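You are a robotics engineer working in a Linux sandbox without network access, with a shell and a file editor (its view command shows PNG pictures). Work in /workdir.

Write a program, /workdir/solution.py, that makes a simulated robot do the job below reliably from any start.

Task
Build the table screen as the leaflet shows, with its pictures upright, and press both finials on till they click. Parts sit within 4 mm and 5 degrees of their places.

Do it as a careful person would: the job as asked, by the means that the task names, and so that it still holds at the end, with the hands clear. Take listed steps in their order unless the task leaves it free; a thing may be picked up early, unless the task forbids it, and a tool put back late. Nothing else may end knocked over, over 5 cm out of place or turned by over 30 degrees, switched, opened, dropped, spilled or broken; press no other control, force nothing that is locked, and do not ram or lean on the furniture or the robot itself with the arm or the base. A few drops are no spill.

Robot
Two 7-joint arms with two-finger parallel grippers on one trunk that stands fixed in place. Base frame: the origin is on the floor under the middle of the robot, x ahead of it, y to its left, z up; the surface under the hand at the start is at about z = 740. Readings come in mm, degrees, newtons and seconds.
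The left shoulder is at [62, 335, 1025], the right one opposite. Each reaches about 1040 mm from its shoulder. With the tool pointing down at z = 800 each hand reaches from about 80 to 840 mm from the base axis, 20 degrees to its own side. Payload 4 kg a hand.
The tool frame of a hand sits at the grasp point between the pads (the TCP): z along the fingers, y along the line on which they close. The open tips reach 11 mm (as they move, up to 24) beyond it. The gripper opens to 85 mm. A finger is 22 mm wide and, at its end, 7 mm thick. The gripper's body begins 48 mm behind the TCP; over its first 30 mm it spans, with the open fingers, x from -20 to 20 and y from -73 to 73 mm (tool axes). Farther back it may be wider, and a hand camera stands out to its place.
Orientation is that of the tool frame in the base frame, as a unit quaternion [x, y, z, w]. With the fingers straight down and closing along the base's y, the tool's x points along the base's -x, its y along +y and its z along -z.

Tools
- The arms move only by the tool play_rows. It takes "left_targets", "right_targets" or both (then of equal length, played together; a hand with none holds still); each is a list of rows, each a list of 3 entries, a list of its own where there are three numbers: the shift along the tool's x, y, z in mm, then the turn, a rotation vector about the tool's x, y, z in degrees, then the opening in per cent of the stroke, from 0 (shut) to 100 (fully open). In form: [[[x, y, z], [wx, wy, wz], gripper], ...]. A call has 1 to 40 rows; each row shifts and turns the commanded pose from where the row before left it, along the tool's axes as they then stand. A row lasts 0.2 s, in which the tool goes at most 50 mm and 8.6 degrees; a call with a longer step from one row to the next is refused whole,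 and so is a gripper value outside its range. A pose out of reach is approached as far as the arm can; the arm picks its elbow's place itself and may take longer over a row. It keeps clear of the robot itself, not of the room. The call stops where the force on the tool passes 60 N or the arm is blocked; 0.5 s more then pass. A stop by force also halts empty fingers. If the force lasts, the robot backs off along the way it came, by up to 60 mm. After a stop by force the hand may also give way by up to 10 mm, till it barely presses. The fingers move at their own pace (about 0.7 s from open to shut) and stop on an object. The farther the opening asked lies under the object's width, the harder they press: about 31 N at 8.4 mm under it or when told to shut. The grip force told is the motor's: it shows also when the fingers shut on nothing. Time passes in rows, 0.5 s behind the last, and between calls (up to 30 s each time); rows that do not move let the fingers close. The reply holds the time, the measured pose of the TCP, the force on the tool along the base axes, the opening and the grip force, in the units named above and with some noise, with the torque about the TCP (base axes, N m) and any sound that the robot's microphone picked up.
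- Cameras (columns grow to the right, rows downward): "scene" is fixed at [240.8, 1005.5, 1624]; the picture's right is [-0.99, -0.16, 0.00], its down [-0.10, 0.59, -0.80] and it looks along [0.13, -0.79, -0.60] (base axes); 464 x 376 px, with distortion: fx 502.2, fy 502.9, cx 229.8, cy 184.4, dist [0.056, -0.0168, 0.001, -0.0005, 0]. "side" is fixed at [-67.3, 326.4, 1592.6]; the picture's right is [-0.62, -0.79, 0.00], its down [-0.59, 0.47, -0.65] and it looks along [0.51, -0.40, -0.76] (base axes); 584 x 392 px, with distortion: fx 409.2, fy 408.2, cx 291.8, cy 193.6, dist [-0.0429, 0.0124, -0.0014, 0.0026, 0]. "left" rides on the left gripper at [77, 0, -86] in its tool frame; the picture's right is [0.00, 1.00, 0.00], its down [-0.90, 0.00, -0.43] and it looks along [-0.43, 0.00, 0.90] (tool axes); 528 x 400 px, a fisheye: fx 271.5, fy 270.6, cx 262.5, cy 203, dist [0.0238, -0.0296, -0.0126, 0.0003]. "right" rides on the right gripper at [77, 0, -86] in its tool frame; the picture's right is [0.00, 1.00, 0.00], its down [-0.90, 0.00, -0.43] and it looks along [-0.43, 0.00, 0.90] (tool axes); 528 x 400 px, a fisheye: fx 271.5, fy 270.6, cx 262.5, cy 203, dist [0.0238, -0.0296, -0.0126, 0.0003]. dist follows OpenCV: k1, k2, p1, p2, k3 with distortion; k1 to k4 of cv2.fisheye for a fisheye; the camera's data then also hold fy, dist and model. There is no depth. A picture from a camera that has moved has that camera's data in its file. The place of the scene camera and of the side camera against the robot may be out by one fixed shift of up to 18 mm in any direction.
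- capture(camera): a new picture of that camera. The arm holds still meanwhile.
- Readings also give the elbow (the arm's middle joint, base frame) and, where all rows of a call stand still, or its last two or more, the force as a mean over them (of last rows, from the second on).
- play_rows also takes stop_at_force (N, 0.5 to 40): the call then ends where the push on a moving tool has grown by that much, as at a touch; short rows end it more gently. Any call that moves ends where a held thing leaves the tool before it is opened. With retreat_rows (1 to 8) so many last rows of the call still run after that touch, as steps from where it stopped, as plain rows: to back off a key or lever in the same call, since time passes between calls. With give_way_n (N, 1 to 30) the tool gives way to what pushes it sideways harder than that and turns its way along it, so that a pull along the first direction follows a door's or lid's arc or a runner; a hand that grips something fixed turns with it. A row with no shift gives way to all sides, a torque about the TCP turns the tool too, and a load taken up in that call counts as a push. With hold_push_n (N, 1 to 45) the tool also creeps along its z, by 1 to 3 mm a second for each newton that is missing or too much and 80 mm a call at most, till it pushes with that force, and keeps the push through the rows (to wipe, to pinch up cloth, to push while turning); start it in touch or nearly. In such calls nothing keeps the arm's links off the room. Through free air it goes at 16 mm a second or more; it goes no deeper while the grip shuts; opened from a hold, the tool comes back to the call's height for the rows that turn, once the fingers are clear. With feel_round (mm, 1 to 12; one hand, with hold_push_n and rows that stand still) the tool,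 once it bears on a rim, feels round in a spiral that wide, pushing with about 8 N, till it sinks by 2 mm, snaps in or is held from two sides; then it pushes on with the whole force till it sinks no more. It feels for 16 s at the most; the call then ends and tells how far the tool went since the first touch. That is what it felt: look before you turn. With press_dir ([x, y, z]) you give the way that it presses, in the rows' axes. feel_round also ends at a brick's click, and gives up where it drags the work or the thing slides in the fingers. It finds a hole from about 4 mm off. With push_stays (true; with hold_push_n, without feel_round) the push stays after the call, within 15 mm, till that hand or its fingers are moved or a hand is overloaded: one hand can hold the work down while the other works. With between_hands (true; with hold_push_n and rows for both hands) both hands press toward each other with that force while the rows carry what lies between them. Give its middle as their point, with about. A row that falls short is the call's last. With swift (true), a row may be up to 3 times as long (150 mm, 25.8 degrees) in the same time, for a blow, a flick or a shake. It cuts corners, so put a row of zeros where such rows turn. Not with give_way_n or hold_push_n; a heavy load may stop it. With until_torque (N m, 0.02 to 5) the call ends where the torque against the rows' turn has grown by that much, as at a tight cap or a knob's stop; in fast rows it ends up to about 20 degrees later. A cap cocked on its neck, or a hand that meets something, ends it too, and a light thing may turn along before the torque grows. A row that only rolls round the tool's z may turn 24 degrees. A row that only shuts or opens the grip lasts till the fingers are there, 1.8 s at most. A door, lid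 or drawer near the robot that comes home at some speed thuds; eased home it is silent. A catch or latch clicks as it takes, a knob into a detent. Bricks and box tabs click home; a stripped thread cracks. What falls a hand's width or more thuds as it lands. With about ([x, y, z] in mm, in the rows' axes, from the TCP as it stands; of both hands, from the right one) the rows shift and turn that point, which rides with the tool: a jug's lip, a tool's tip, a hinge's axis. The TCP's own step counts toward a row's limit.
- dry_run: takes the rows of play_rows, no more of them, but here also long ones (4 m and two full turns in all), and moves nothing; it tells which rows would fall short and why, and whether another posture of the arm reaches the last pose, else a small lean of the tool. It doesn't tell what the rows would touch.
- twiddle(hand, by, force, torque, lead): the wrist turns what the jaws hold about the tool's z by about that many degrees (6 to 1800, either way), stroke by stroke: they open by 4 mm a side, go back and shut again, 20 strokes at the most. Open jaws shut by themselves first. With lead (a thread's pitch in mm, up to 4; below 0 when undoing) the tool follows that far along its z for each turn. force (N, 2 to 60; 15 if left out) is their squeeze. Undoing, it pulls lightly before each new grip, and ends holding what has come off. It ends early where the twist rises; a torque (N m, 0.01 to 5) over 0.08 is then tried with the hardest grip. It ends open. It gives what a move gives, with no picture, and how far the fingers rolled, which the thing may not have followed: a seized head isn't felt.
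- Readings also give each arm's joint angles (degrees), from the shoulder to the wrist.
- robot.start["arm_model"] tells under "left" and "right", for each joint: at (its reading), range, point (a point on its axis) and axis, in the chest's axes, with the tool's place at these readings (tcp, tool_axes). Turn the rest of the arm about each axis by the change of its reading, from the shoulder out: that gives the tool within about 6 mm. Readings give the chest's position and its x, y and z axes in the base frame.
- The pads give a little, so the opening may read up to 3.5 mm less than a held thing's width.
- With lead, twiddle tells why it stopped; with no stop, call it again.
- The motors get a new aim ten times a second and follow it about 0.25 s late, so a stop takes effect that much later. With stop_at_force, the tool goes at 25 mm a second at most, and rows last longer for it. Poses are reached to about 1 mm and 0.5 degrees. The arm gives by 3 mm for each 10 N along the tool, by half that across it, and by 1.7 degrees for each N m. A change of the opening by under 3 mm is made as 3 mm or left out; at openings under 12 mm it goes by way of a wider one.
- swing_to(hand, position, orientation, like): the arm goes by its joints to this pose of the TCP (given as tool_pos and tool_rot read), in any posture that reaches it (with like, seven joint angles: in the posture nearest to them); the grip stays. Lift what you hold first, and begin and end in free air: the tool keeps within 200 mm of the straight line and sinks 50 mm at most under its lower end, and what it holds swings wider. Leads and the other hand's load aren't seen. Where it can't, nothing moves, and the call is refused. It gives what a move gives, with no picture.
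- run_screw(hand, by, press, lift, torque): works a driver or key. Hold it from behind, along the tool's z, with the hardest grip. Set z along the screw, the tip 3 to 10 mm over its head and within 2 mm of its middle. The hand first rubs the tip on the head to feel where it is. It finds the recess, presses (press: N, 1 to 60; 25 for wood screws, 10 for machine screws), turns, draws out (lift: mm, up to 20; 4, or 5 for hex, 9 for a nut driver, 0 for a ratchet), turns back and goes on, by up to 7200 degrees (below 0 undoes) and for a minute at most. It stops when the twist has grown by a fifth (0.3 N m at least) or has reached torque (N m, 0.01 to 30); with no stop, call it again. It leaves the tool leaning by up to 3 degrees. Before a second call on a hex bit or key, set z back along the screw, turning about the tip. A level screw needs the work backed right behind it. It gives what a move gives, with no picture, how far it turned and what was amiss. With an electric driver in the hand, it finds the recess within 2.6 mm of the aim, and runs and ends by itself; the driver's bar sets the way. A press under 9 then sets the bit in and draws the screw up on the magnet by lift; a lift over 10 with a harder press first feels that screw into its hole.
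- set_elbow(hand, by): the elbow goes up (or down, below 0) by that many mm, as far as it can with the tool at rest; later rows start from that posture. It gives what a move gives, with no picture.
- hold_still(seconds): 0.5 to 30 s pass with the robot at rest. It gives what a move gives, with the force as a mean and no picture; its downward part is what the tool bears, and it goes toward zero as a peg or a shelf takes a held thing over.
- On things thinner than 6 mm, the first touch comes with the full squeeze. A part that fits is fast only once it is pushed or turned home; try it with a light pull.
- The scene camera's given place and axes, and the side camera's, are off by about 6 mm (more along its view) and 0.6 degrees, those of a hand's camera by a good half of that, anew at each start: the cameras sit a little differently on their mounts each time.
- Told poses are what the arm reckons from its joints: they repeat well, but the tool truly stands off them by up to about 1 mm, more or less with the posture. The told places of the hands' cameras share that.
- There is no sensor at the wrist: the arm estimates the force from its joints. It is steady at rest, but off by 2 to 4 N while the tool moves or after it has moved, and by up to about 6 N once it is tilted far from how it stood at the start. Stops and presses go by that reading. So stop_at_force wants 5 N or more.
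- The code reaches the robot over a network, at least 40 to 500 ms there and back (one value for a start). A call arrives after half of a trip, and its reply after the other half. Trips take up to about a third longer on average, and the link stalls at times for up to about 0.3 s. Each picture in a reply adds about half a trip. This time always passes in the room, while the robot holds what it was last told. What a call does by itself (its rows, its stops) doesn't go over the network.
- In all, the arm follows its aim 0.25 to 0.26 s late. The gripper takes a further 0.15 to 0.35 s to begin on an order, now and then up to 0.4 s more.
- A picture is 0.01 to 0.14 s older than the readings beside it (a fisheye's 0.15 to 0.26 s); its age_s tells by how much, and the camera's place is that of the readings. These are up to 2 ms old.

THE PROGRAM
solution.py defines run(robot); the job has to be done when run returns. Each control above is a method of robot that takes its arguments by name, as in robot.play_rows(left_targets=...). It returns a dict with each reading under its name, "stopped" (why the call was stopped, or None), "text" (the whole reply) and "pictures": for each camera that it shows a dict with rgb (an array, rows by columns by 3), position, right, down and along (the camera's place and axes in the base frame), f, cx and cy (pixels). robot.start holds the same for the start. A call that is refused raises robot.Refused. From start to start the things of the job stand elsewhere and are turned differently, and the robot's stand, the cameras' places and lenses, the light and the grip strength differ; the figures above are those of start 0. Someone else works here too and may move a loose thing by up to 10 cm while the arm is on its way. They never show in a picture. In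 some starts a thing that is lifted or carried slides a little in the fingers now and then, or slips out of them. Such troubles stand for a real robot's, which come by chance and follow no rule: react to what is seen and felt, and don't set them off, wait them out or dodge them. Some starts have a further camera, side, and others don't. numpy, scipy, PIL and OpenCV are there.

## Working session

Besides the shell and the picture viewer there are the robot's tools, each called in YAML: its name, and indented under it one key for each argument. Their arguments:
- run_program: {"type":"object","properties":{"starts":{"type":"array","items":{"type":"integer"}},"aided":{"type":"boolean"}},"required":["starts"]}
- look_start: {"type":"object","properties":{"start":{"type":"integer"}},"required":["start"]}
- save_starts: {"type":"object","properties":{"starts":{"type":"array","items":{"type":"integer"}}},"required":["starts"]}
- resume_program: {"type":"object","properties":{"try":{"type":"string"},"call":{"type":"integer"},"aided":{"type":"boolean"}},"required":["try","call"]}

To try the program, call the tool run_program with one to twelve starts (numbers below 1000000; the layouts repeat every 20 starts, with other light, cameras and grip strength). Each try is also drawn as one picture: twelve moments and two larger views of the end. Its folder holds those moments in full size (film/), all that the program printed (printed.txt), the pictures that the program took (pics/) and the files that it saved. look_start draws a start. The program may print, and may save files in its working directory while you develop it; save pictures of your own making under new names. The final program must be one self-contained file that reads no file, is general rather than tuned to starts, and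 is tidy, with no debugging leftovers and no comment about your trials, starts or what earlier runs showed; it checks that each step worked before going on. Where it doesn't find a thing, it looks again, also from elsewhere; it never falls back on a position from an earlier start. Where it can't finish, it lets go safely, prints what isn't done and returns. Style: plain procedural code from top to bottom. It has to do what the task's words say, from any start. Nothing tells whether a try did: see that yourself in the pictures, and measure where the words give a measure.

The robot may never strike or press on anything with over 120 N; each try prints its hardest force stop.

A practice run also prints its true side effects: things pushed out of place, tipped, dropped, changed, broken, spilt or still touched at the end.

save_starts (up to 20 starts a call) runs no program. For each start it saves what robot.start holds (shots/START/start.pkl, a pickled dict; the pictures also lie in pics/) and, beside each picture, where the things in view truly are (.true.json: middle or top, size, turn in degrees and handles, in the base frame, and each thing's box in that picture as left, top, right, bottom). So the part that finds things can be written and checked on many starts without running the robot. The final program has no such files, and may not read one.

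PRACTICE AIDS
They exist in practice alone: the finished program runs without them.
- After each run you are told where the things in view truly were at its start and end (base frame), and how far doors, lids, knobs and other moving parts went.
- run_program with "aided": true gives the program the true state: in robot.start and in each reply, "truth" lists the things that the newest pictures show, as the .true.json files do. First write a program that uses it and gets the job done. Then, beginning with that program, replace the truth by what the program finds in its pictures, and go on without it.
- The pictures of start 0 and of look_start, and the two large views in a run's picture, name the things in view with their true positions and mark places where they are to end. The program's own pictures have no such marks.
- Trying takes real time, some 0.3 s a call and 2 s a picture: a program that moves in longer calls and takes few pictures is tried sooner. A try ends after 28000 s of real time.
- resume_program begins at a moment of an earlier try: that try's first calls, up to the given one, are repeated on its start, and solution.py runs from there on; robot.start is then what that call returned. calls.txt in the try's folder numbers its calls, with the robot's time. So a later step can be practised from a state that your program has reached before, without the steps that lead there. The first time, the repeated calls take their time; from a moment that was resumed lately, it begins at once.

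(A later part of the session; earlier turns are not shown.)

```bash
cd /workdir && cat src/e_grasping.py
```

```text
# ---------------------------------------------------------------- taking hold

X, Y, Z = np.eye(3)
LEANS = (0, 8, -8, 16, -16, 30, -30)
WIDE_LEANS = (0, 15, -15, 30, -30)
# Places to hold each part: a point in it, the line on which the fingers close, the ways they may come from,
# the width there, how far the fingertips pass the point, and how the hand may lean about the closing line.
HOLDS = {
    "brace": [((-6, 0, 36), Y, [-Z], 10, (12,), LEANS + (60, -60, 90)), ((-3, 0, 32), X, [Y, -Y], 30, (3,), (0,))],
    "post": [((0, 0, 146), line, [-Z], 20, (14,), LEANS) for line in (X, Y)]
    + [((0, 0, z), line, [way, -way], 20, (7, 4), WIDE_LEANS) for z in (100, 60) for line, way in ((X, Y), (Y, X))],
    "narrow panel": [((0, 0, 30), Y, [-Z], 6, (6, 1), LEANS)] + [((x, 0, 20), Z, [Y, -Y], 40, (1.5,), (0,)) for x in (45, -45)],
    "middle rail": [((x, 0, 7), Y, [-Z], 16.5, (4.5, 2.5), LEANS) for x in (0, 15, -15, 35, -35, 55, -55)]
    + [((x, 0, 7), Z, [Y, -Y], 14, (6,), (0,)) for x in (48, -48)],
    "plum panel": [((x, 0, 90), Y, [-Z], 6, (14,), LEANS) for x in (0, 45, -45)],
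    "top rail": [((x, 0, 6), Y, [-Z], 22, (3.5, 1.5), LEANS) for x in (0, 25, -25, 55, -55)]
    + [((x, 0, 6), Z, [Y, -Y], 12, (7, 3), WIDE_LEANS[:3]) for x in (64, -64, 85, -85)],
    "finial": [((0, 0, z), Y, [X], 18, (7, 5), WIDE_LEANS) for z in (18, 15.5)] + [((0, 0, 12), Y, [-Z], 18, (9,), (0,))],
}
STAND_OFF = 65.0
failed_holds = []


@lru_cache(maxsize=None)
def grasps(kind):
    """All the ways to hold a part, the best first: the tool's pose in the part, and the width held."""
    found = []
    for rank, (point, closing, ways, width, bites, leans) in enumerate(HOLDS[kind]):
        for way, lean, bite, side in product(ways, leans, bites, SIDES):
            along = carry(turn(*closing * lean), way)
            pose = frame(point + along * (bite - tip_reach(width)), along, side * closing)
            if clearance(hand_at(pose, width + 12), [thing(kind, np.eye(4))]) > 2:
                cost = 3 * rank + (leans.index(lean) + 1) // 2 + bites.index(bite) + 0.5 * (pose[2, 0] < -0.5)
                found.append({"cost": cost, "pose": pose, "width": width, "point": np.array(point, float), "rough": False})
    return sorted(found, key=lambda grasp: grasp["cost"])


def pinches(item):
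    """Rough holds from above, the best first. They only serve to lift a part out of a tight spot."""
    found, others, half = [], things_about(item), item["shape"]["half"]
    points, lengthwise = carry(item["pose"], item["shape"]["points"]), heading(item["pose"][:3, half.argmax()])
    for yaw, aside, lean in product(range(0, 180, 15), (0, 0.25, -0.25, 0.5, -0.5), (0, 10, -10)):
        tool = tool_at(*middle_of(item), lengthwise + yaw, lean) @ shift(aside * half.max())
        between = carry(inverse(tool), points)
        between = between[abs(between[:, 0]) < 11]
        if not len(between):
            continue
        first, second = (between[side * between[:, 1] > (side * between[:, 1]).max() - 0.7].mean(0) for side in SIDES)
        width, slant = np.ptp(between[:, 1]), np.linalg.norm(unit(second - first)[::2])
        for bite in (7, 5, 3) if width < 70 and slant < 0.4 and max(abs(first[0]), abs(second[0])) < 9.5 else ():
            pose = tool @ shift(0, (first[1] + second[1]) / 2, max(first[2], second[2]) + bite - tip_reach(width))
            room = clearance(hand_at(pose, width + 8), others)
            if room > 0.8 and clearance(hand_at(pose, width + 8), [item]) > 2:
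                cost = 10 * slant + 8 * abs(aside) + abs(lean) / 10 - bite - 2 * min(room, 4)
                found += [{"cost": cost, "pose": inverse(item["pose"]) @ pose @ same, "width": width,
                           "point": item["shape"]["middle"], "rough": True} for same in HALF_TURNS]
    return sorted(found, key=lambda grasp: grasp["cost"])


def present_grasp(hand):
    return {"pose": inverse(arms[hand]["grip"]), "width": arms[hand]["width"], "rough": False}


def grasp_pose(item, grasp):
    """The tool's pose for a grasp of a part as it lies, with the fingers closing on a level line."""
    pose = item["pose"] @ grasp["pose"]
    point, closing = carry(item["pose"], grasp["point"]), pose[:3, 1]
    if abs(closing[2]) > 0.4:
        return pose
    levelling = turn(*np.degrees(np.cross(closing, unit(closing * [1, 1, 0]))))
    return shift(*point) @ levelling @ shift(*-point) @ pose


def way_in(pose):
    return [pose @ shift(z=-back) for back in (0, 12, 25, 45, STAND_OFF)]


def room_to_take(hand, item, grasp):
    """The opening with which the hand can get at a part in this way and how awkward that is, or None."""
    pose, others = grasp_pose(item, grasp), things_about(item)
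    if pose[2, 2] > -0.5 or clearance(hand_at(pose, grasp["width"]), others) < 0.8:
        return None
    failures = sum(np.all(np.array(gap(pose @ same, one)) < (3, 10)) for one in failed_holds for same in HALF_TURNS)
    for spare in (16, 10, 6):
        if all(clearance(hand_at(one, grasp["width"] + spare), others) > 1.2 for one in way_in(pose)):
            effort = strain(hand, [way_in(pose)[-1], pose, shift(z=STAND_OFF) @ pose], others)
            return (grasp["width"] + spare, effort + (16 - spare) / 4 + 6 * failures) if effort < np.inf else None
    return None


def hands_for(item):
    return HANDS if middle_of(item)[1] > 0 else HANDS[::-1]


def around(item, margin):
    return [(value - margin, value + margin) for value in middle_of(item)[:2]]


def turned_about_middle(item, rotation):
    """The change of pose that turns a part about its own middle."""
    middle = item["shape"]["middle"]
    return shift(*middle) @ rotation @ shift(*-middle)


def variants(item, pose):
    """A finial may also lie the other way round, or lean on an edge."""
    if item["kind"] != "finial" or pose[2, 2] > 0.9:
        return [pose]
    level = frame(pose[:3, 3], pose[:3, 2], UP)
    return [pose] + [level @ turned_about_middle(item, turn(x=angle)) for angle in (180, 32, -32, 148, -148)]


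def find_again(item, views, guesses, least):
    """Fits a loose part anew. Tells how far it is from where it was supposed to be; infinite if it is not found."""
    supposed = item["pose"]
    scene[:] = things_about(item)
    found = best_match(item["kind"], views, guesses())
    scene.append(item)
    if not found or found["share"] < least:
        return np.inf, np.inf
    item["pose"] = found["pose"] if item["kind"] == "finial" else likest(found, supposed)
    return gap(*(pose @ shift(*item["shape"]["middle"]) for pose in (supposed, item["pose"])))


def look_closely(robot, hand, item):
    return find_again(item, look(robot, hand), lambda: [item["pose"]], MATCH)


def viewpoints(item):
    """Hands with three poses each from which they see a loose part close below them."""
    middle, others = middle_of(item), things_about(item)
    for height, hand, yaw in product((75, 120, 190, 280), hands_for(item), (0, 45, -45, 90, -90, 135, -135, 180)):
        above = tool_at(*middle + height * UP, yaw)
        poses = [above, above @ shift(-77, 65), above @ shift(-77, -65)]
        eyes = [(pose @ inverse(arms[hand]["fingers"]))[:3, 3] for pose in poses]
        if (clearance_along(hand, poses + line(*poses[1:], 3), others) > 20 and strain(hand, poses, others) < 4 and all(
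                cast(eye, unit(middle - eye)[None], others)[0][0] > np.linalg.norm(middle - eye) - 10 for eye in eyes)):
            yield hand, poses


def look_around(robot, item):
    """Finds a loose part anew from three sides, with no trust in how it was thought to lie."""
    def guesses():
        poses = search(item["kind"], views, around(item, 130), 5)
        return [item["pose"]] + [one for pose in poses[:1] for one in variants(item, pose)] + poses[1:]

    hand, poses = next(viewpoints(item), (None, None))
    if hand is None:
        return
    reach(robot, hand, poses[0], poses[1:])
    views = []
    for pose in poses:
        go(robot, hand, pose)
        views += look(robot, hand)
    if find_again(item, views, guesses, MATCH)[0] == np.inf:
        raise Trouble(f"the {item['kind']} is no longer where it was")


def let_go(robot, hand, opening=None, rise=0):
    """Opens a little, rises if asked to, and draws back along the fingers."""
    arm = arms[hand]
    arm["held"] = None
    set_opening(robot, hand, opening or min(85.0, arm["width"] + 12))
    go(robot, hand, shift(z=rise) @ aimed(hand), 4)
    move(robot, hand, aimed(hand) @ shift(z=-STAND_OFF), 8, stop_at_force=10)


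def close_on(robot, hand, item, grasp, pose):
    """Goes in, shuts the fingers and checks the width that they hold."""
    arm, opening = arms[hand], arms[hand]["opening"]
    try:
        go(robot, hand, pose @ shift(z=-20), 8, stop_at_force=10)
        go(robot, hand, pose, 3, stop_at_force=8)
        set_opening(robot, hand, 0)
        if not (4 if grasp["rough"] else grasp["width"] - 3.5) < arm["width"] < grasp["width"] + 2.5:
            raise Trouble(f"the {hand} hand holds {arm['width']:.0f} mm, which is not the {item['kind']}")
    except Trouble:
        failed_holds.append(pose)
        let_go(robot, hand, opening)
        raise
    arm["held"], arm["grip"], arm["first grip"] = item, inverse(grasp["pose"]), inverse(grasp["pose"])


def in_rack(item):
    return any(kind == item["kind"] and gap(item["pose"], board["pose"] @ slot)[0] < 10 and item["pose"][2, 2] > 0.99
               for board in scene for kind, slot in RACKS.get(board["kind"], ()))


def pick_up(robot, item, choose):
    """Takes a part with the hand and the grasp that choose() gives, chosen anew if it lies otherwise than thought."""
    kind = item["kind"]
    unsure = not in_rack(item)
    for _ in range(5):
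        if unsure:
            look_around(robot, item)
        hand, grasp, opening = choose()
        pose = grasp_pose(item, grasp)
        set_opening(robot, hand, opening)
        reach(robot, hand, way_in(pose)[-1], [pose, shift(z=STAND_OFF) @ pose])
        racked = in_rack(item)
        distance, angle = look_closely(robot, hand, item)
        unsure = distance > 8 or angle > 15
        if unsure and racked:
            raise Trouble(f"the {kind} is no longer where it was")
        room = not unsure and room_to_take(hand, item, grasp)
        if room:
            pose = grasp_pose(item, grasp)
            if room[0] < opening:
                set_opening(robot, hand, room[0])
            go(robot, hand, pose @ shift(z=10 - STAND_OFF), 10)
            close_on(robot, hand, item, grasp, pose)
            if move(robot, hand, shift(z=55) @ pose, 5, stop_at_force=20)["stopped"]:
                move(robot, hand, pose, 2, stop_at_force=6)
                let_go(robot, hand, opening)
                raise Trouble(f"the {kind} did not come up with the hand")
            return hand, grasp
    raise Trouble(f"the {kind} could not be made out")


def places_to_lay(hand):
    """Poses, the nearest first, in which the hand, pointing down, rests its part on a level spot with room around."""
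    arm, others = arms[hand], things_about(arms[hand]["held"])
    spots = grid(np.arange(400, 660, 40), np.arange(-480, 500, 40), TABLE).reshape(-1, 3)
    for spot in spots[np.argsort(np.linalg.norm(spots - where(hand)[:3, 3], axis=1))]:
        for yaw in (0, 90, 180, -90):
            tool = tool_at(*spot, heading(-where(hand)[:3, 0]) + yaw)
            corners = carry(tool @ arm["grip"], arm["held"]["shape"]["points"][::4])
            ground = (corners[:, None] + grid((-30, 0, 30), (-30, 0, 30), 0).reshape(-1, 3)).reshape(-1, 3)
            ground[:, 2], eye = TABLE, spot + 1e5 * UP
            heights = eye[2] - cast(eye, unit(ground - eye), others)[0]
            pose = shift(z=heights.max() + 0.3 - corners[:, 2].min()) @ tool
            if np.ptp(heights) < 1 and heights.max() < TABLE + BOARD + 1 and clearance(
                    hand_at(pose, arm["width"] + 12), others) > 0.5 and reachable(hand, way_in(pose)[::-4], others):
                yield pose


def lay_down(robot, hand, suits):
    """Lays the held part down, if possible at a place that suits."""
    item, grip = arms[hand]["held"], arms[hand]["grip"]
    held_at = item["pose"]
    places = list(islice(places_to_lay(hand), 40))
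    if not places:
        raise Trouble(f"there is no room to lay the {item['kind']} down")
    for pose in places + places[:1]:
        item["pose"] = pose @ grip
        if suits():
            break
    item["pose"] = held_at
    reach(robot, hand, shift(z=45) @ pose, [pose])
    move(robot, hand, pose, 3, stop_at_force=8)
    let_go(robot, hand)
```

```bash
cd /workdir && cat src/f_building.py
```

```text
# ---------------------------------------------------------------- putting parts in

# The heights over its seat at which each part is first lined up, and at which it meets its counterpart.
ARRIVAL = {"brace": 52, "post": 115, "narrow panel": 197, "middle rail": 157, "plum panel": 143, "top rail": 60, "finial": 42}
MOUTH = {"brace": 13.7, "post": 19.7, "narrow panel": 160, "middle rail": 120, "plum panel": 106, "top rail": 22.5, "finial": 10.5}
# The hand cannot follow these two all the way between the posts; they slide the rest down their grooves.
SLIDES_DOWN = {"narrow panel": 50, "middle rail": 35}
# How far a part may be from its supposed pose between the pads, and in its seat.
IN_THE_FINGERS = np.array([3, 0.2, 3, 0.3, 5, 0.2])
IN_ITS_SEAT = np.array([0.3, 0.3, 0.2, 0.2, 0.2, 0.2])
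BETWEEN_CAMERAS = np.array([2, 2, 2, 0.15, 0.15, 0.15])
PADS = shift(z=14)


def lowest_lift(kind, pose, width, others):
    """How near to its seat the hand can bring a part without touching anything, or None if not near enough."""
    def free(lift):
        return all(clearance(hand_at(shift(z=lift) @ pose, opening), others) > (4 if kind in SLIDES_DOWN else 2.5)
                   for opening in (width + 12, width))

    lowest = SLIDES_DOWN.get(kind, 0)
    if not all(free(lowest + more) for more in (0, 10, 20)):
        return None
    for step in (8, 2):
        while lowest >= step and free(lowest - step):
            lowest -= step
    return lowest


def way_to_seat(hand, item, seat, grasp):
    """Of the seat's like poses, the one in which this hand best puts the part in; the drop that is left
    and how awkward it all is. None if the hand cannot do it."""
    kind, others, base, ways = item["kind"], things_about(item), the_base()["pose"], []
    seats = [] if grasp["rough"] else [seat @ same for same in ALIKE.get(kind, [turn()])]
    for way in sorted(seats, key=lambda one: (base @ one @ grasp["pose"])[:3, 2] @ [-0.5, SIDE[hand], 0]):
        pose = base @ way @ grasp["pose"]
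        if len(ways) == 3 or pose[2, 2] > 0.3 or clearance(hand_at(way_in(pose)[-1], grasp["width"] + 12), others) < 3:
            continue
        drop = lowest_lift(kind, pose, grasp["width"], others)
        if drop is not None:
            effort = strain(hand, [shift(z=ARRIVAL[kind]) @ pose, *way_in(shift(z=drop) @ pose)[::4]], others)
            ways += [(way, drop, effort + drop / 4)] if effort < np.inf else []
    return min(ways, key=lambda way: way[2], default=None)


def takeovers(giver, item, seat, hold):
    """The grasps in which the other hand could take a part from this hold and then seat it."""
    def apart(first, second):
        return distance_between(first, second, 3) > 2.5

    giving = hand_at(hold["pose"], hold["width"] + 12)
    for grasp in [] if hold["rough"] else grasps(item["kind"]):
        taking = hand_at(grasp["pose"], grasp["width"] + 12)
        if (apart(hand_at(hold["pose"], hold["width"]), hand_at(grasp["pose"], grasp["width"]))
                and all(apart(giving, dict(taking, pose=pose)) for pose in way_in(grasp["pose"]))
                and all(apart(taking, dict(giving, pose=pose)) for pose in way_in(hold["pose"])[1:])
                and way_to_seat(OTHER[giver], item, seat, grasp)):
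            yield grasp


def ways_to_take(item, holds):
    return [(grasp["cost"] + extra, hand, grasp) for extra, hand in zip((0, 4), hands_for(item)) for grasp in holds]


def direct_grasp(item, seat):
    """The best (hand, grasp, opening) for taking a part and seating it without a change of hold, or None."""
    best, least = None, np.inf
    for cost, hand, grasp in ways_to_take(item, grasps(item["kind"])):
        room = cost < least and room_to_take(hand, item, grasp)
        way = room and cost + room[1] < least and way_to_seat(hand, item, seat, grasp)
        if way and cost + room[1] + way[2] < least:
            best, least = (hand, grasp, room[0]), cost + room[1] + way[2]
    return best


def open_grasps(item, holds):
    """Some (hand, grasp, opening) with which a part can be taken, the best first."""
    rooms = ((cost, hand, grasp, room_to_take(hand, item, grasp)) for cost, hand, grasp in ways_to_take(item, holds))
    found = islice((one for one in rooms if one[3]), 40)
    return [(hand, grasp, room[0]) for _, hand, grasp, room in sorted(found, key=lambda one: one[0] + 3 * one[3][1])]


def choose_grasp(item, seat):
    """A direct grasp; else one from which the other hand can take over; else any that is good for moving the part."""
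    choice = direct_grasp(item, seat)
    if choice:
        return choice
    choices = open_grasps(item, grasps(item["kind"]))
    for hand, grasp, opening in choices[:8]:
        if next(takeovers(hand, item, seat, grasp), None):
            return hand, grasp, opening
    choices = [one for one in choices if grasp_pose(item, one[1])[2, 2] < -0.98] or open_grasps(item, pinches(item))
    if not choices:
        raise Trouble(f"there is no way to take the {item['kind']}")
    return choices[0]


def watching_poses(hand, point, across):
    """Poses from which this hand's camera sees a point, best from along a level line through it."""
    poses = []
    for swerve in range(0, 360, 20):
        for elevation, cost in ((28, 0), (42, 1), (14, 1.5), (55, 3)):
            towards_eye = carry(turn(z=heading(across) + swerve) @ turn(y=-elevation), X)
            for distance in (200, 250, 310):
                for roll in (0, 90, -90, 180):
                    camera = frame(point + distance * towards_eye, -towards_eye, UP) @ turn(z=roll) @ turn(x=-6)
                    pose = camera @ arms[hand]["fingers"]
                    away = np.linalg.norm(wrist_at(pose) - arms[hand]["points"][1] - [250, 0, 0])
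                    poses.append((cost + 5 * np.sin(np.radians(swerve)) ** 2 + distance / 40 + abs(roll) / 180
                                  + max(0, away - 250) / 60, pose))
    return [pose for _, pose in sorted(poses, key=lambda pair: pair[0])]


def watch(robot, hand, item, point, coming):
    """Brings the free hand to where it sees the held part meet its counterpart, clear of the poses to come."""
    holder, others = OTHER[hand], obstacles(hand)
    others += [hand_at(pose, arms[holder]["width"] + 12) for pose in coming]
    points = carry(item["pose"], item["shape"]["points"][::3])
    points = points[np.argsort(np.linalg.norm(points - point, axis=1))[:len(points) * 2 // 3]]
    points = np.vstack([points, points - [0, 0, 30]])
    blockers = [one for one in things_about(item) if one["kind"] != "base"] + [hand_at(where(holder), arms[holder]["width"])]
    if arms[hand]["opening"] < 85:
        set_opening(robot, hand, 85.0)
    for most_hidden, most_strain in ((0.25, 3), (0.25, 9), (0.5, 9)):
        tried = 0
        for pose in watching_poses(hand, point, where(holder)[:3, 1]):
            if tried == 6 or SIDE[hand] * (wrist_at(pose) - wrist_at(where(holder)))[1] < 40:
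                continue
            eye = (pose @ inverse(arms[hand]["fingers"]))[:3, 3]
            hidden = cast(eye, unit(points - eye), blockers)[0] < np.linalg.norm(points - eye, axis=1) - 12
            if hidden.mean() < most_hidden and clearance_along(hand, [pose], others) > 20 and strain(
                    hand, [pose], others) < most_strain:
                if travel(robot, hand, pose):
                    return
                tried += 1
        park(robot, hand)
    raise Trouble(f"the {hand} hand finds no place to watch from")


def fit_frame(views, rounds, loose=()):
    """Fits the base with its parts and the second camera, and with them some (part, pivot, spread) that have play."""
    whole = [the_base()] + seated()
    freedoms = [([item], pivot, spread) for item, pivot, spread in loose]
    freedoms += [(whole, the_base()["pose"], [2, 2, 0.5, 0.08, 0.08, 1]), (views[1:], None, BETWEEN_CAMERAS)]
    items = whole + [item for item, _, _ in loose if not among(item, whole)]
    return fit(views, items, scene + [view["gripper"] for view in views], freedoms, rounds)


def look_at_frame(robot, hand):
    """Both hands' views, with the base and its parts found in them as this hand's camera sees the world."""
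    views = look(robot, hand, OTHER[hand])
    for _ in range(2):
        supposed = the_base()["pose"]
        set_base(supposed)
        shares = fit_frame(views, ((9, 6, 4), (3, 2)))
        if max(shares[0], np.mean(sorted(shares)[-3:])) > 0.38:
            return views
        set_base(supposed)
        if not find_base([corrected(view) for view in views], around(the_base(), 260)):
            break
    raise Trouble("the base is not where it was")


def between_pads(hand, pose):
    """The pose nearest to this one that a part can take by sliding and turning between the pads."""
    pads, first = where(hand) @ PADS, inverse(PADS) @ arms[hand]["first grip"]
    return pads @ nudge(step_between(pads, pose @ inverse(first)) * [1, 0, 1, 0, 1, 0]) @ first


def measure_in_hand(robot, hand, item):
    """Learns where the frame is and how the part sits in the fingers. Tells whether that is much as supposed."""
    views, arm = look_at_frame(robot, hand), arms[hand]
    pads, supposed = where(hand) @ PADS, between_pads(hand, where(hand) @ arm["grip"])
    for angles in ((0,), (0, 10, -10, 22, -22)):
        guesses = [pads @ shift(z=down) @ turn(y=angle) @ inverse(pads) @ supposed
                   for down in (0, 7, 14, 21, 28, -7) for angle in angles]
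        share = best_of(views, item, guesses, (pads, IN_THE_FINGERS))
        if share > 0.6:
            break
    if share < 0.3:
        item["pose"] = supposed
        raise Trouble(f"the {item['kind']} cannot be made out in the hand")
    item["pose"] = between_pads(hand, item["pose"])
    fit_frame(views, ((3, 2, 2),), [(item, pads, IN_THE_FINGERS)] + [(part, None, IN_ITS_SEAT) for part in seated()])
    arm["grip"] = inverse(where(hand)) @ item["pose"]
    distance, angle = gap(inverse(supposed) @ pads, inverse(item["pose"]) @ pads)
    return distance < 7 and angle < 10


def over_seat(seat, lift):
    """The pose of a part so high over its seat. What goes between or onto the posts follows their lean."""
    base, posts = the_base()["pose"], [part for part in seated() if part["kind"] == "post"]
    if len(posts) < 2:
        return shift(z=lift) @ base @ seat
    level = min(seat[2, 3] + lift - 33, 180) * UP
    due = np.array([carry(post["seat"], level) for post in posts])
    lean = np.array([carry(inverse(base) @ post["pose"], level) for post in posts]) - due
    slope = (lean[1] - lean[0]) / (due[1, 0] - due[0, 0])
    x, y, _ = lean.mean(0) + slope * seat[0, 3] + seat[:3, 3]
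    return base @ shift(x, y, lift) @ turn(z=np.degrees(slope[1])) @ shift(-seat[0, 3]) @ seat


def tool_over(hand, seat, lift, aside=np.eye(4)):
    return over_seat(seat, lift) @ aside @ inverse(arms[hand]["grip"])


def misfit(item, pose):
    """How far the part's foot is from that of a pose, across and upward, and by what angle it is turned."""
    offset = item["pose"][:3, 3] - pose[:3, 3]
    angle = np.degrees(np.arccos(min(1.0, item["pose"][2, 2]))) if item["kind"] == "finial" else gap(item["pose"], pose)[1]
    return np.linalg.norm(offset[:2]), offset[2], angle


def half_length(item):
    return 80 if item["shape"]["half"][0] > 50 else 8


def height_left(item, seat):
    """How far the higher end of the part's foot is over its seat."""
    return misfit(item, the_base()["pose"] @ seat)[1] + half_length(item) * abs(item["pose"][2, 0])


def line_up(robot, hand, item, seat, lift, aside=np.eye(4)):
    """Holds the part over its seat and corrects the hand till the pictures show it there."""
    for _ in range(4):
        if not measure_in_hand(robot, hand, item):
            raise Trouble(f"the {item['kind']} has slid in the fingers")
        across, up, angle = misfit(item, over_seat(seat, lift))
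        if across > 20:
            raise Trouble("the base has been moved")
        go(robot, hand, tool_over(hand, seat, lift, aside), 4, stop_at_force=10)
        if across < 3 and abs(up) < 4 and angle < (5 if item["kind"] == "finial" else 2):
            return
    raise Trouble(f"the {item['kind']} does not line up")


def enter(robot, hand, item, seat):
    """Lowers the part a little way into its counterpart. Where it meets the rim, it tries again beside, in a spiral."""
    kind, mouth = item["kind"], MOUTH[item["kind"]]
    for attempt in range(16):
        radius = 0.6 * np.sqrt(max(0, attempt - 1))
        twist = min(1.5, np.degrees(radius / half_length(item))) * np.sin(1.7 * attempt)
        aside = shift(*carry(turn(z=137.5 * attempt), radius * X)) @ turn(z=twist)
        line_up(robot, hand, item, seat, mouth + 6, aside)
        move(robot, hand, tool_over(hand, seat, mouth - 6, aside), 1.5, stop_at_force=7)
        if height_left(item, seat) < mouth - 3:
            measure_in_hand(robot, hand, item)
            if height_left(item, seat) < mouth - 3:
                return
        go(robot, hand, shift(z=max(8, mouth + 6 - misfit(item, over_seat(seat, 0))[1] + half_length(item) * abs(
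            item["pose"][2, 0]))) @ aimed(hand), 3)
    raise Trouble(f"the {kind} does not find its way in")


def slide_home(robot, hand, item, seat, drop):
    for force in (8, 14, 20):
        move(robot, hand, tool_over(hand, seat, drop or -1.5), 2, stop_at_force=force)
        if height_left(item, seat) < drop + 2.5:
            return
        measure_in_hand(robot, hand, item)


def press_till_click(robot, hand, item, seat):
    for _ in range(3):
        move(robot, hand, tool_over(hand, seat, -7), 0.7, stop_at_force=35)
        if clicked():
            return
        measure_in_hand(robot, hand, item)
        if height_left(item, seat) < 1:
            return
    raise Trouble("the finial does not click")


def check_seat(robot, hand, item, seat):
    item["pose"] = the_base()["pose"] @ seat
    if not sits_in(look_at_frame(robot, hand), item, seat):
        raise Trouble(f"the {item['kind']} does not sit in its place")


def seat_part(robot, hand, item, seat, drop):
    """Takes the held part to its seat, puts it in, lets go and looks whether it sits."""
    kind = item["kind"]
    coming = way_in(tool_over(hand, seat, drop))[::4]
    reach(robot, hand, tool_over(hand, seat, ARRIVAL[kind]), coming)
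    watch(robot, OTHER[hand], item, over_seat(seat, MOUTH[kind] + (55 if kind == "post" else 10))[:3, 3], coming)
    sounds.clear()
    try:
        for lift, following in ((ARRIVAL[kind], 69), (69, MOUTH[kind] + 6)) if kind == "post" else (
                (ARRIVAL[kind], MOUTH[kind] + 6),):
            line_up(robot, hand, item, seat, lift)
            go(robot, hand, tool_over(hand, seat, following), 3, stop_at_force=8)
        enter(robot, hand, item, seat)
        if kind == "finial":
            press_till_click(robot, hand, item, seat)
        else:
            slide_home(robot, hand, item, seat, drop)
    except Trouble:
        if arms[hand]["held"] and height_left(item, seat) < ARRIVAL[kind]:
            move(robot, hand, shift(z=ARRIVAL[kind] - height_left(item, seat)) @ aimed(hand), 3, stop_at_force=10)
        raise
    let_go(robot, hand, rise=12)
    check_seat(robot, hand, item, seat)


def meeting_poses(giver, item, grasp):
    """Poses of a held part at which both hands can hold it, leaning in from their own sides."""
    taker, hold, others = OTHER[giver], inverse(arms[giver]["grip"]), things_about(item)
    own, new = hold[:3, 2], grasp["pose"][:3, 2]
    between = frame((hold[:3, 3] + grasp["pose"][:3, 3]) / 2, own + new, own - new)
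    for z, y, x, yaw, lean in product((860, 950, 1060), (0, 130, -130, 250, -250), (520, 440, 600), (0, 30, -30), (0, 25)):
        pose = shift(x, y, z) @ turn(z=yaw) @ turn(y=-lean) @ frame((0, 0, 0), -Z, Y if giver == "right" else -Y) @ inverse(between)
        giving, taking = (way_in(pose @ one)[::4] for one in (hold, grasp["pose"]))
        if clearance(dict(item, pose=pose), others) < 30 or min(clearance(hand_at(one, 50), others) for one in giving + taking) < 30:
            continue
        joints = next(postures(giver, giving, others), None)
        if joints is not None and strain(giver, giving, others) + strain(taker, taking, others + limbs(giver, joints)) < 5:
            yield pose


def hand_over(robot, giver, item, seat):
    """Passes the part to the other hand in a grasp that is good for seating it. Tells whether there was one."""
    taker = OTHER[giver]
    for grasp in islice(takeovers(giver, item, seat, present_grasp(giver)), 6):
        pose = next(meeting_poses(giver, item, grasp), None)
        if pose is None:
            continue
        giving = way_in(pose @ inverse(arms[giver]["grip"]))[::4]
        reach(robot, giver, giving[0], giving[1:])
        set_opening(robot, taker, grasp["width"] + 12)
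        taking = item["pose"] @ grasp["pose"]
        if not travel(robot, taker, taking @ shift(z=-1.6 * STAND_OFF), [taking]):
            park(robot, taker)
            if not travel(robot, taker, taking @ shift(z=-1.6 * STAND_OFF), [taking]):
                raise Trouble(f"the {taker} hand cannot get at the {item['kind']}")
        for back in (STAND_OFF, STAND_OFF - 20):
            go(robot, taker, item["pose"] @ grasp["pose"] @ shift(z=-back), 10, stop_at_force=10)
            views = look(robot, taker, giver)
            if fit(views, [item], scene + [view["gripper"] for view in views], [
                    ([item], where(giver) @ PADS, [3, 1.2, 3, 3, 5, 3]), (views[1:], None, BETWEEN_CAMERAS)])[0] < 0.3:
                raise Trouble(f"the {item['kind']} cannot be made out in the hand")
            arms[giver]["grip"] = inverse(where(giver)) @ item["pose"]
        close_on(robot, taker, item, grasp, item["pose"] @ grasp["pose"])
        let_go(robot, giver)
        go(robot, giver, aimed(giver) @ shift(z=-50), 15)
        return True
    return False


def fit_part(robot, kind, seat):
    """Gets a part of this kind into a hand that can seat it, and seats it."""
    for _ in range(5):
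        if holder():
            hand = holder()
            item, grasp = arms[hand]["held"], present_grasp(hand)
        else:
            loose = [item for item in of_kind(kind) if "seat" not in item]
            if not loose:
                raise Trouble(f"no {kind} is to be seen")
            in_the_way = [item for item in loose if clearance(item, [the_base()] + seated()) < 10]
            item = next((item for item in in_the_way or loose if direct_grasp(item, seat)), (in_the_way or loose)[0])
            hand, grasp = pick_up(robot, item, lambda: choose_grasp(item, seat))
        way = way_to_seat(hand, item, seat, grasp)
        if way:
            seat_part(robot, hand, item, *way[:2])
            return
        if grasp["rough"] or not hand_over(robot, hand, item, seat):
            lay_down(robot, hand, lambda: direct_grasp(item, seat))
    raise Trouble(f"no hand can bring the {kind} to its seat")


def build(robot):
    """Works through the leaflet; after a mishap it looks afresh and goes on from what it sees."""
    mishaps, must_look = 0, True
    while len(seated()) < len(SEATS) and mishaps < 8:
        done = len(seated())
        try:
            if must_look:
                survey(robot, (0, 0, 25, -25)[mishaps % 4])
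            else:
                fit_part(robot, *SEATS[done])
            mishaps, must_look = mishaps * (len(seated()) == done), False
        except (Trouble, robot.Refused) as trouble:
            print(f"Trying again: {trouble}")
            mishaps += 1
            must_look = must_look or holder() is None or mishaps % 3 == 0


def finish(robot):
    """Leaves both hands empty and clear of the work."""
    for hand in HANDS:
        try:
            if arms[hand]["held"]:
                lay_down(robot, hand, lambda: True)
            park(robot, hand)
        except (Trouble, robot.Refused) as trouble:
            print(f"While clearing away: {trouble}")


def run(robot):
    set_up_arms(robot.start)
    views = [make_view(robot.start["pictures"][hand], hand, where(hand), arms[hand]["width"]) for hand in HANDS]
    for view in views:
        learn_table_looks(view)
    scene[:] = [thing("table", shift(z=TABLE)), thing("mast", shift(z=TABLE)), find_wall(views[1])]
    build(robot)
    finish(robot)
    missing = [kind for kind, _ in SEATS[len(seated()):]]
    print(f"Not done: {', '.join(missing)}" if missing else "The screen is built.")
```

```bash
cd /workdir && while pgrep -f tools/mock.py >/dev/null; do sleep 5; done; cat /tmp/mock_all.txt | cut -c1-200 | tail -40; cat tools/rec.py
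```

```text
0 ok cpu 14 sim 765 calls 299 swings 58 bra:r0/2 bra:r0/1 bra:r0/2 bra:r0/4 pos:r0/5 pos:r0/2 nar:l8/3 mid:l8/1 plu:l0/1 top:l0/1 fin:r90/4 LAY_DOWN fin:r90/3
1 ok cpu 17 sim 733 calls 268 swings 53 bra:r0/2 bra:r0/3 bra:r0/2 bra:r0/3 pos:r0/3 pos:r0/2 nar:l8/3 mid:l8/1 plu:l0/1 top:l8/1 fin:l90/3 fin:r90/3
3 ok cpu 11 sim 712 calls 273 swings 57 bra:r0/2 bra:r0/2 bra:r0/3 bra:r0/3 pos:r0/2 pos:r0/3 nar:l8/3 mid:l8/1 plu:l0/2 top:l0/1 fin:r90/4 fin:r75/3
2 ok cpu 14 sim 748 calls 277 swings 56 bra:r0/2 bra:r0/2 bra:r0/2 bra:r0/1 pos:r0/3 pos:r0/2 nar:l8/3 mid:l8/3 plu:l0/1 top:l0/1 fin:r90/4 fin:r90/3
5 ok cpu 17 sim 742 calls 284 swings 62 bra:r0/2 bra:r0/3 bra:r0/4 bra:r0/3 pos:r0/3 pos:r0/3 nar:l8/3 mid:l8/1 plu:l0/1 top:l0/1 fin:r90/5 fin:r90/4
4 ok cpu 18 sim 788 calls 308 swings 63 bra:r0/2 bra:r0/1 bra:r0/2 bra:r0/2 pos:r16/3 pos:r0/2 nar:l8/3 mid:l8/1 plu:l0/2 top:l0/5 fin:r75/4 LAY_DOWN fin:r90/4
6 ok cpu 18 sim 849 calls 314 swings 61 bra:r0/2 bra:r0/2 bra:r0/3 bra:r0/3 pos:r0/2 pos:r0/3 nar:l8/3 mid:l8/1 plu:l0/2 top:l8/1 LAY_DOWN fin:r90/4 LAY_DOWN fin:r75/3
8 ok cpu 16 sim 778 calls 287 swings 64 bra:r0/2 bra:r0/3 bra:r0/3 bra:r0/1 pos:r0/2 pos:r0/5 nar:l8/3 mid:l8/1 plu:l0/3 top:l0/1 fin:r90/4 fin:r90/4
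7 ok cpu 42 sim 789 calls 303 swings 63 bra:r0/2 bra:r0/3 bra:r0/2 bra:r0/4 pos:r0/4 pos:r0/2 nar:l8/3 mid:l0/1 plu:l0/1 top:l0/3 HAND_OVER LAY_DOWN fin:l90/2 fin:r90/4
9 ok cpu 15 sim 777 calls 286 swings 60 bra:r0/2 bra:r0/1 bra:r0/2 bra:r0/1 pos:r0/3 pos:r0/2 nar:l8/3 mid:l8/3 plu:l0/3 top:l0/4 fin:r90/4 fin:r90/3
10 ok cpu 17 sim 759 calls 288 swings 57 bra:r0/2 bra:r0/2 bra:r0/2 bra:r0/2 pos:r0/3 pos:r0/2 nar:l8/3 mid:l8/1 plu:l0/1 top:l0/1 fin:r75/3 fin:r90/4
11 ok cpu 20 sim 771 calls 292 swings 63 bra:r0/2 bra:r0/3 bra:r0/2 bra:r0/3 pos:r0/2 pos:r0/3 nar:l8/3 mid:l8/1 plu:l0/4 top:l0/1 fin:r90/3 LAY_DOWN fin:r90/3
12 ok cpu 22 sim 842 calls 322 swings 70 bra:r0/2 bra:r8/2 bra:r0/2 bra:r0/4 pos:r0/2 pos:r0/2 nar:l8/3 mid:l8/5 plu:l0/1 HAND_OVERTrue top:r0/3 fin:r75/3 LAY_DOWN fin:r90/4
13 ok cpu 18 sim 814 calls 299 swings 67 bra:r0/2 bra:r8/3 bra:r0/2 bra:r0/3 pos:r0/3 pos:r0/2 nar:l8/4 mid:l8/2 plu:l0/2 top:l8/5 fin:r75/3 LAY_DOWN fin:r90/4
14 ok cpu 24 sim 756 calls 297 swings 58 bra:r0/2 bra:r0/3 bra:r0/2 bra:r0/1 pos:r0/2 pos:r8/4 nar:l8/3 mid:l8/1 plu:l0/2 top:l0/1 fin:r90/3 LAY_DOWN fin:r75/3
15 ok cpu 24 sim 865 calls 306 swings 67 bra:r0/2 bra:r0/3 bra:r0/2 bra:r0/3 pos:r0/2 pos:r0/2 nar:l8/3 mid:l0/3 plu:l0/3 top:l8/5 fin:l90/3 LAY_DOWN fin:r90/4
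16 ok cpu 15 sim 723 calls 280 swings 60 bra:r0/4 bra:r0/1 bra:r0/2 bra:r0/1 pos:r0/4 pos:r0/3 nar:l8/3 mid:l8/1 plu:l0/1 top:l0/1 fin:r90/3 fin:r90/4
17 ok cpu 20 sim 789 calls 293 swings 58 bra:r0/2 bra:r0/1 bra:r0/3 bra:r0/1 pos:r0/2 pos:r0/2 nar:l8/3 mid:l8/3 plu:l0/1 HAND_OVERTrue top:r0/2 fin:r90/3 fin:r90/3
18 ok cpu 19 sim 780 calls 297 swings 68 bra:r0/2 bra:r0/3 bra:r0/2 bra:r0/3 pos:r0/2 pos:r0/3 nar:l8/3 mid:l8/3 plu:l0/4 top:l0/1 fin:r90/5 LAY_DOWN fin:r90/3
19 ok cpu 19 sim 791 calls 285 swings 62 bra:r0/3 bra:r0/1 bra:r0/4 bra:r0/1 pos:r0/3 pos:r0/4 nar:l8/3 mid:l8/1 plu:l0/1 top:l0/1 fin:r90/5 fin:l90/3


# ---- practice only: record every reply
import pickle as _pk, time as _tm, traceback as _tb, zlib as _zl, base64 as _b64, copy as _cp
_run = run
_NAME = {'base':'screen base','brace':'carved brace','post':'grooved post','plum panel':'plum blossom panel','finial':'brass finial','leaflet':'screen leaflet'}
class _Rec:
    def __init__(s, r): s._r = r; s.start = r.start; s.Refused = r.Refused; s.log = [('start', {}, r.start)]; s.snaps = []; s.truth = []; s.t = 0; s.share = 0
    def __getattr__(s, n):
        def f(**k):
            try: o = getattr(s._r, n)(**k)
            except s.Refused as e: s.log.append((n, k, ('refused', str(e)))); _say('REFUSED', n, e); raise
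            s.log.append((n, k, o)); s.t = o.get('time_s', s.t)
            if n != 'capture' and o.get('truth'): s.now = o['truth']
            if n == 'capture': s.truth = (o.get('truth') or []) + (s.truth if s.log[-2][0] == 'capture' else [])
            heard = [l for l in o['text'].split('\n') if not l.startswith(('time_s', 'left', 'right', 'chest')) and l.strip()] if n != 'capture' else []
            if o.get('stopped') or heard: _say('stop:', o.get('stopped'), heard, [o.get(h + '_ft_force') for h in HANDS])
            return o
        return f
def _say(*a):
    with open('notes.txt', 'a') as f: print(f'[{len(_R.log) - 1} t{_R.t:.0f}]', *a, file=f)
def _show(tag, hand, *names):
    o = _R.log[-1][2]
    print(tag, round(_R.t), np.round(arms[hand]['pose'][:3, 3], 1), arms[hand]['force'], (o.get('stopped') or '')[:17], [l[:90] for l in o['text'].split('\n') if not l.startswith(('time_s', 'left', 'right', 'chest', 'stopped')) and l.strip()] or '', end=' ')
    for n in names:
        c = [t for t in _R.now if t['name'] == _NAME.get(n, n)]
        if c:
            t = min(c, key=lambda t: np.linalg.norm((arms[hand]['pose'][:3, 3] - t['centre']) * [1, 1, .2])); print('|', n[:4], *[int(v) for v in t['centre']], 'y', int(t['yaw']), 't', t['tilt'], 'foot', int(t['foot_top_z'][0] - 773), end=' ')
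    print()
def _state():
    sc = [{k: v for k, v in i.items() if k != 'shape'} for i in scene]
    ar = {h: dict(a, held=next((n for n, i in enumerate(scene) if i is a['held']), None)) for h, a in arms.items()}
    return _cp.deepcopy((sc, ar))
def _restore(st):
    scene[:] = [dict(i, shape=SHAPES[i['kind']]) for i in st[0]]
    for h, a in st[1].items(): arms[h] = dict(a, held=None if a['held'] is None else scene[a['held']])
def _err(it):
    c = [t for t in _R.truth if t['name'] == _NAME.get(it['kind'], it['kind'])]
    if not c: return ''
    p = middle_of(it); t = min(c, key=lambda t: np.linalg.norm(p - t['centre']))
    ax = it['pose'][:3, 2] if it['kind'] == 'finial' else it['pose'][:3, 0]
    per = 180 if it['kind'] in ALIKE and it['kind'] != 'finial' else 360
    off = 90 if it['kind'] in ('leaflet', 'post board', 'panel board', 'brace') else 0
    return f"E{np.round(p - t['centre'], 1)} y{(heading(ax) - t['yaw'] - off + per / 2) % per - per / 2:.1f} t{np.degrees(np.arccos(min(1, it['pose'][2, 2]))):.1f}/{t['tilt']}"
def _wrap(name, after=None):
    f = globals().get(name)
    if f is None: return
    def g(robot, *a, **k):
        idx = lambda x: ('item', next((n for n, i in enumerate(scene) if i is x), None)) if isinstance(x, dict) and 'shape' in x else None if callable(x) else x
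        _R.snaps.append((name, len(_R.log) - 1, [idx(x) for x in a], _state()))
        old = [x['pose'] if isinstance(x, dict) and 'shape' in x else None for x in a]
        try: r = f(robot, *a, **k)
        except Trouble as e: _say(name, 'TROUBLE', e); raise
        try:
            if after: after(r, old, *a)
        except Exception as e: _say('REC ERROR', name, repr(e))
        return r
    globals()[name] = g
def _after_item(tag):
    def after(r, old, hand, item, *a):
        _say(tag, hand[0], item['kind'], np.round(np.array(r if r is not None else 0, float), 2), round(_R.share, 2), 'd', np.round(step_between(old[1] @ shift(*item['shape']['middle']), item['pose'] @ shift(*item['shape']['middle'])), 1), _err(item), ('| base ' + _err(the_base()) + ''.join(' p' + str(np.round(carry(inverse(the_base()['pose']) @ p['pose'], 175 * UP) - carry(p['seat'], 175 * UP), 1)[:2]) for p in seated() if p['kind'] == 'post')) if tag in ('meas', 'seat') else '')
    return after
_wrap('measure_in_hand', _after_item('meas')); _wrap('check_seat', _after_item('seat')); _wrap('look_around', lambda r, old, item: _after_item('around')(0, [0] + old, '-', item)); _wrap('look_closely', _after_item('close')); _wrap('fit_part'); _wrap('hand_over', lambda r, *a: _say('HAND OVER', r)); _wrap('lay_down', lambda *a: _say('LAID DOWN')); _wrap('seat_part'); _wrap('close_on', lambda r, o, h, i, g, *a: _say('grip', h[0], i['kind'], arms[h]['width'], 'cost', g['cost']))
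_bo, _bm = best_of, best_match
def best_of(*a): _R.share = _bo(*a); return _R.share
def best_match(*a):
    r = _bm(*a); _R.share = r['share'] if r else 0; return r
_wrap('survey', lambda *a: _say('survey', [(i['kind'][:8], round(i.get('share', 0), 2)) for i in scene[3:]]))
def run(robot):
    global _R
    np.set_printoptions(precision=2, suppress=True, linewidth=250, legacy='1.25')
    r = _R = _Rec(robot); t = _tm.time()
    try:
        if '_RESUME' in globals():
            _restore(_pk.loads(_b64.b64decode(_RESUME))); take_readings(r.start)
            for _a in arms.values(): _a['aim'] = _a['pose']
            globals().get('experiment', build)(r)
        else: _run(r)
    except Exception: _tb.print_exc(limit=-3)
    finally:
        for e in r.log:
            if isinstance(e[2], dict) and e[0] != 'start':
                for p in e[2].get('pictures', {}).values(): p['rgb'] = None
        _pk.dump(r.log, open('log.pkl', 'wb')); _pk.dump(r.snaps, open('snaps.pkl', 'wb')); print('real', round(_tm.time() - t), 'cpu', round(_tm.process_time()), 'sim', r.t)
```

```bash
cd /workdir && tools/build.sh
```

```text
1883 solution.py
```

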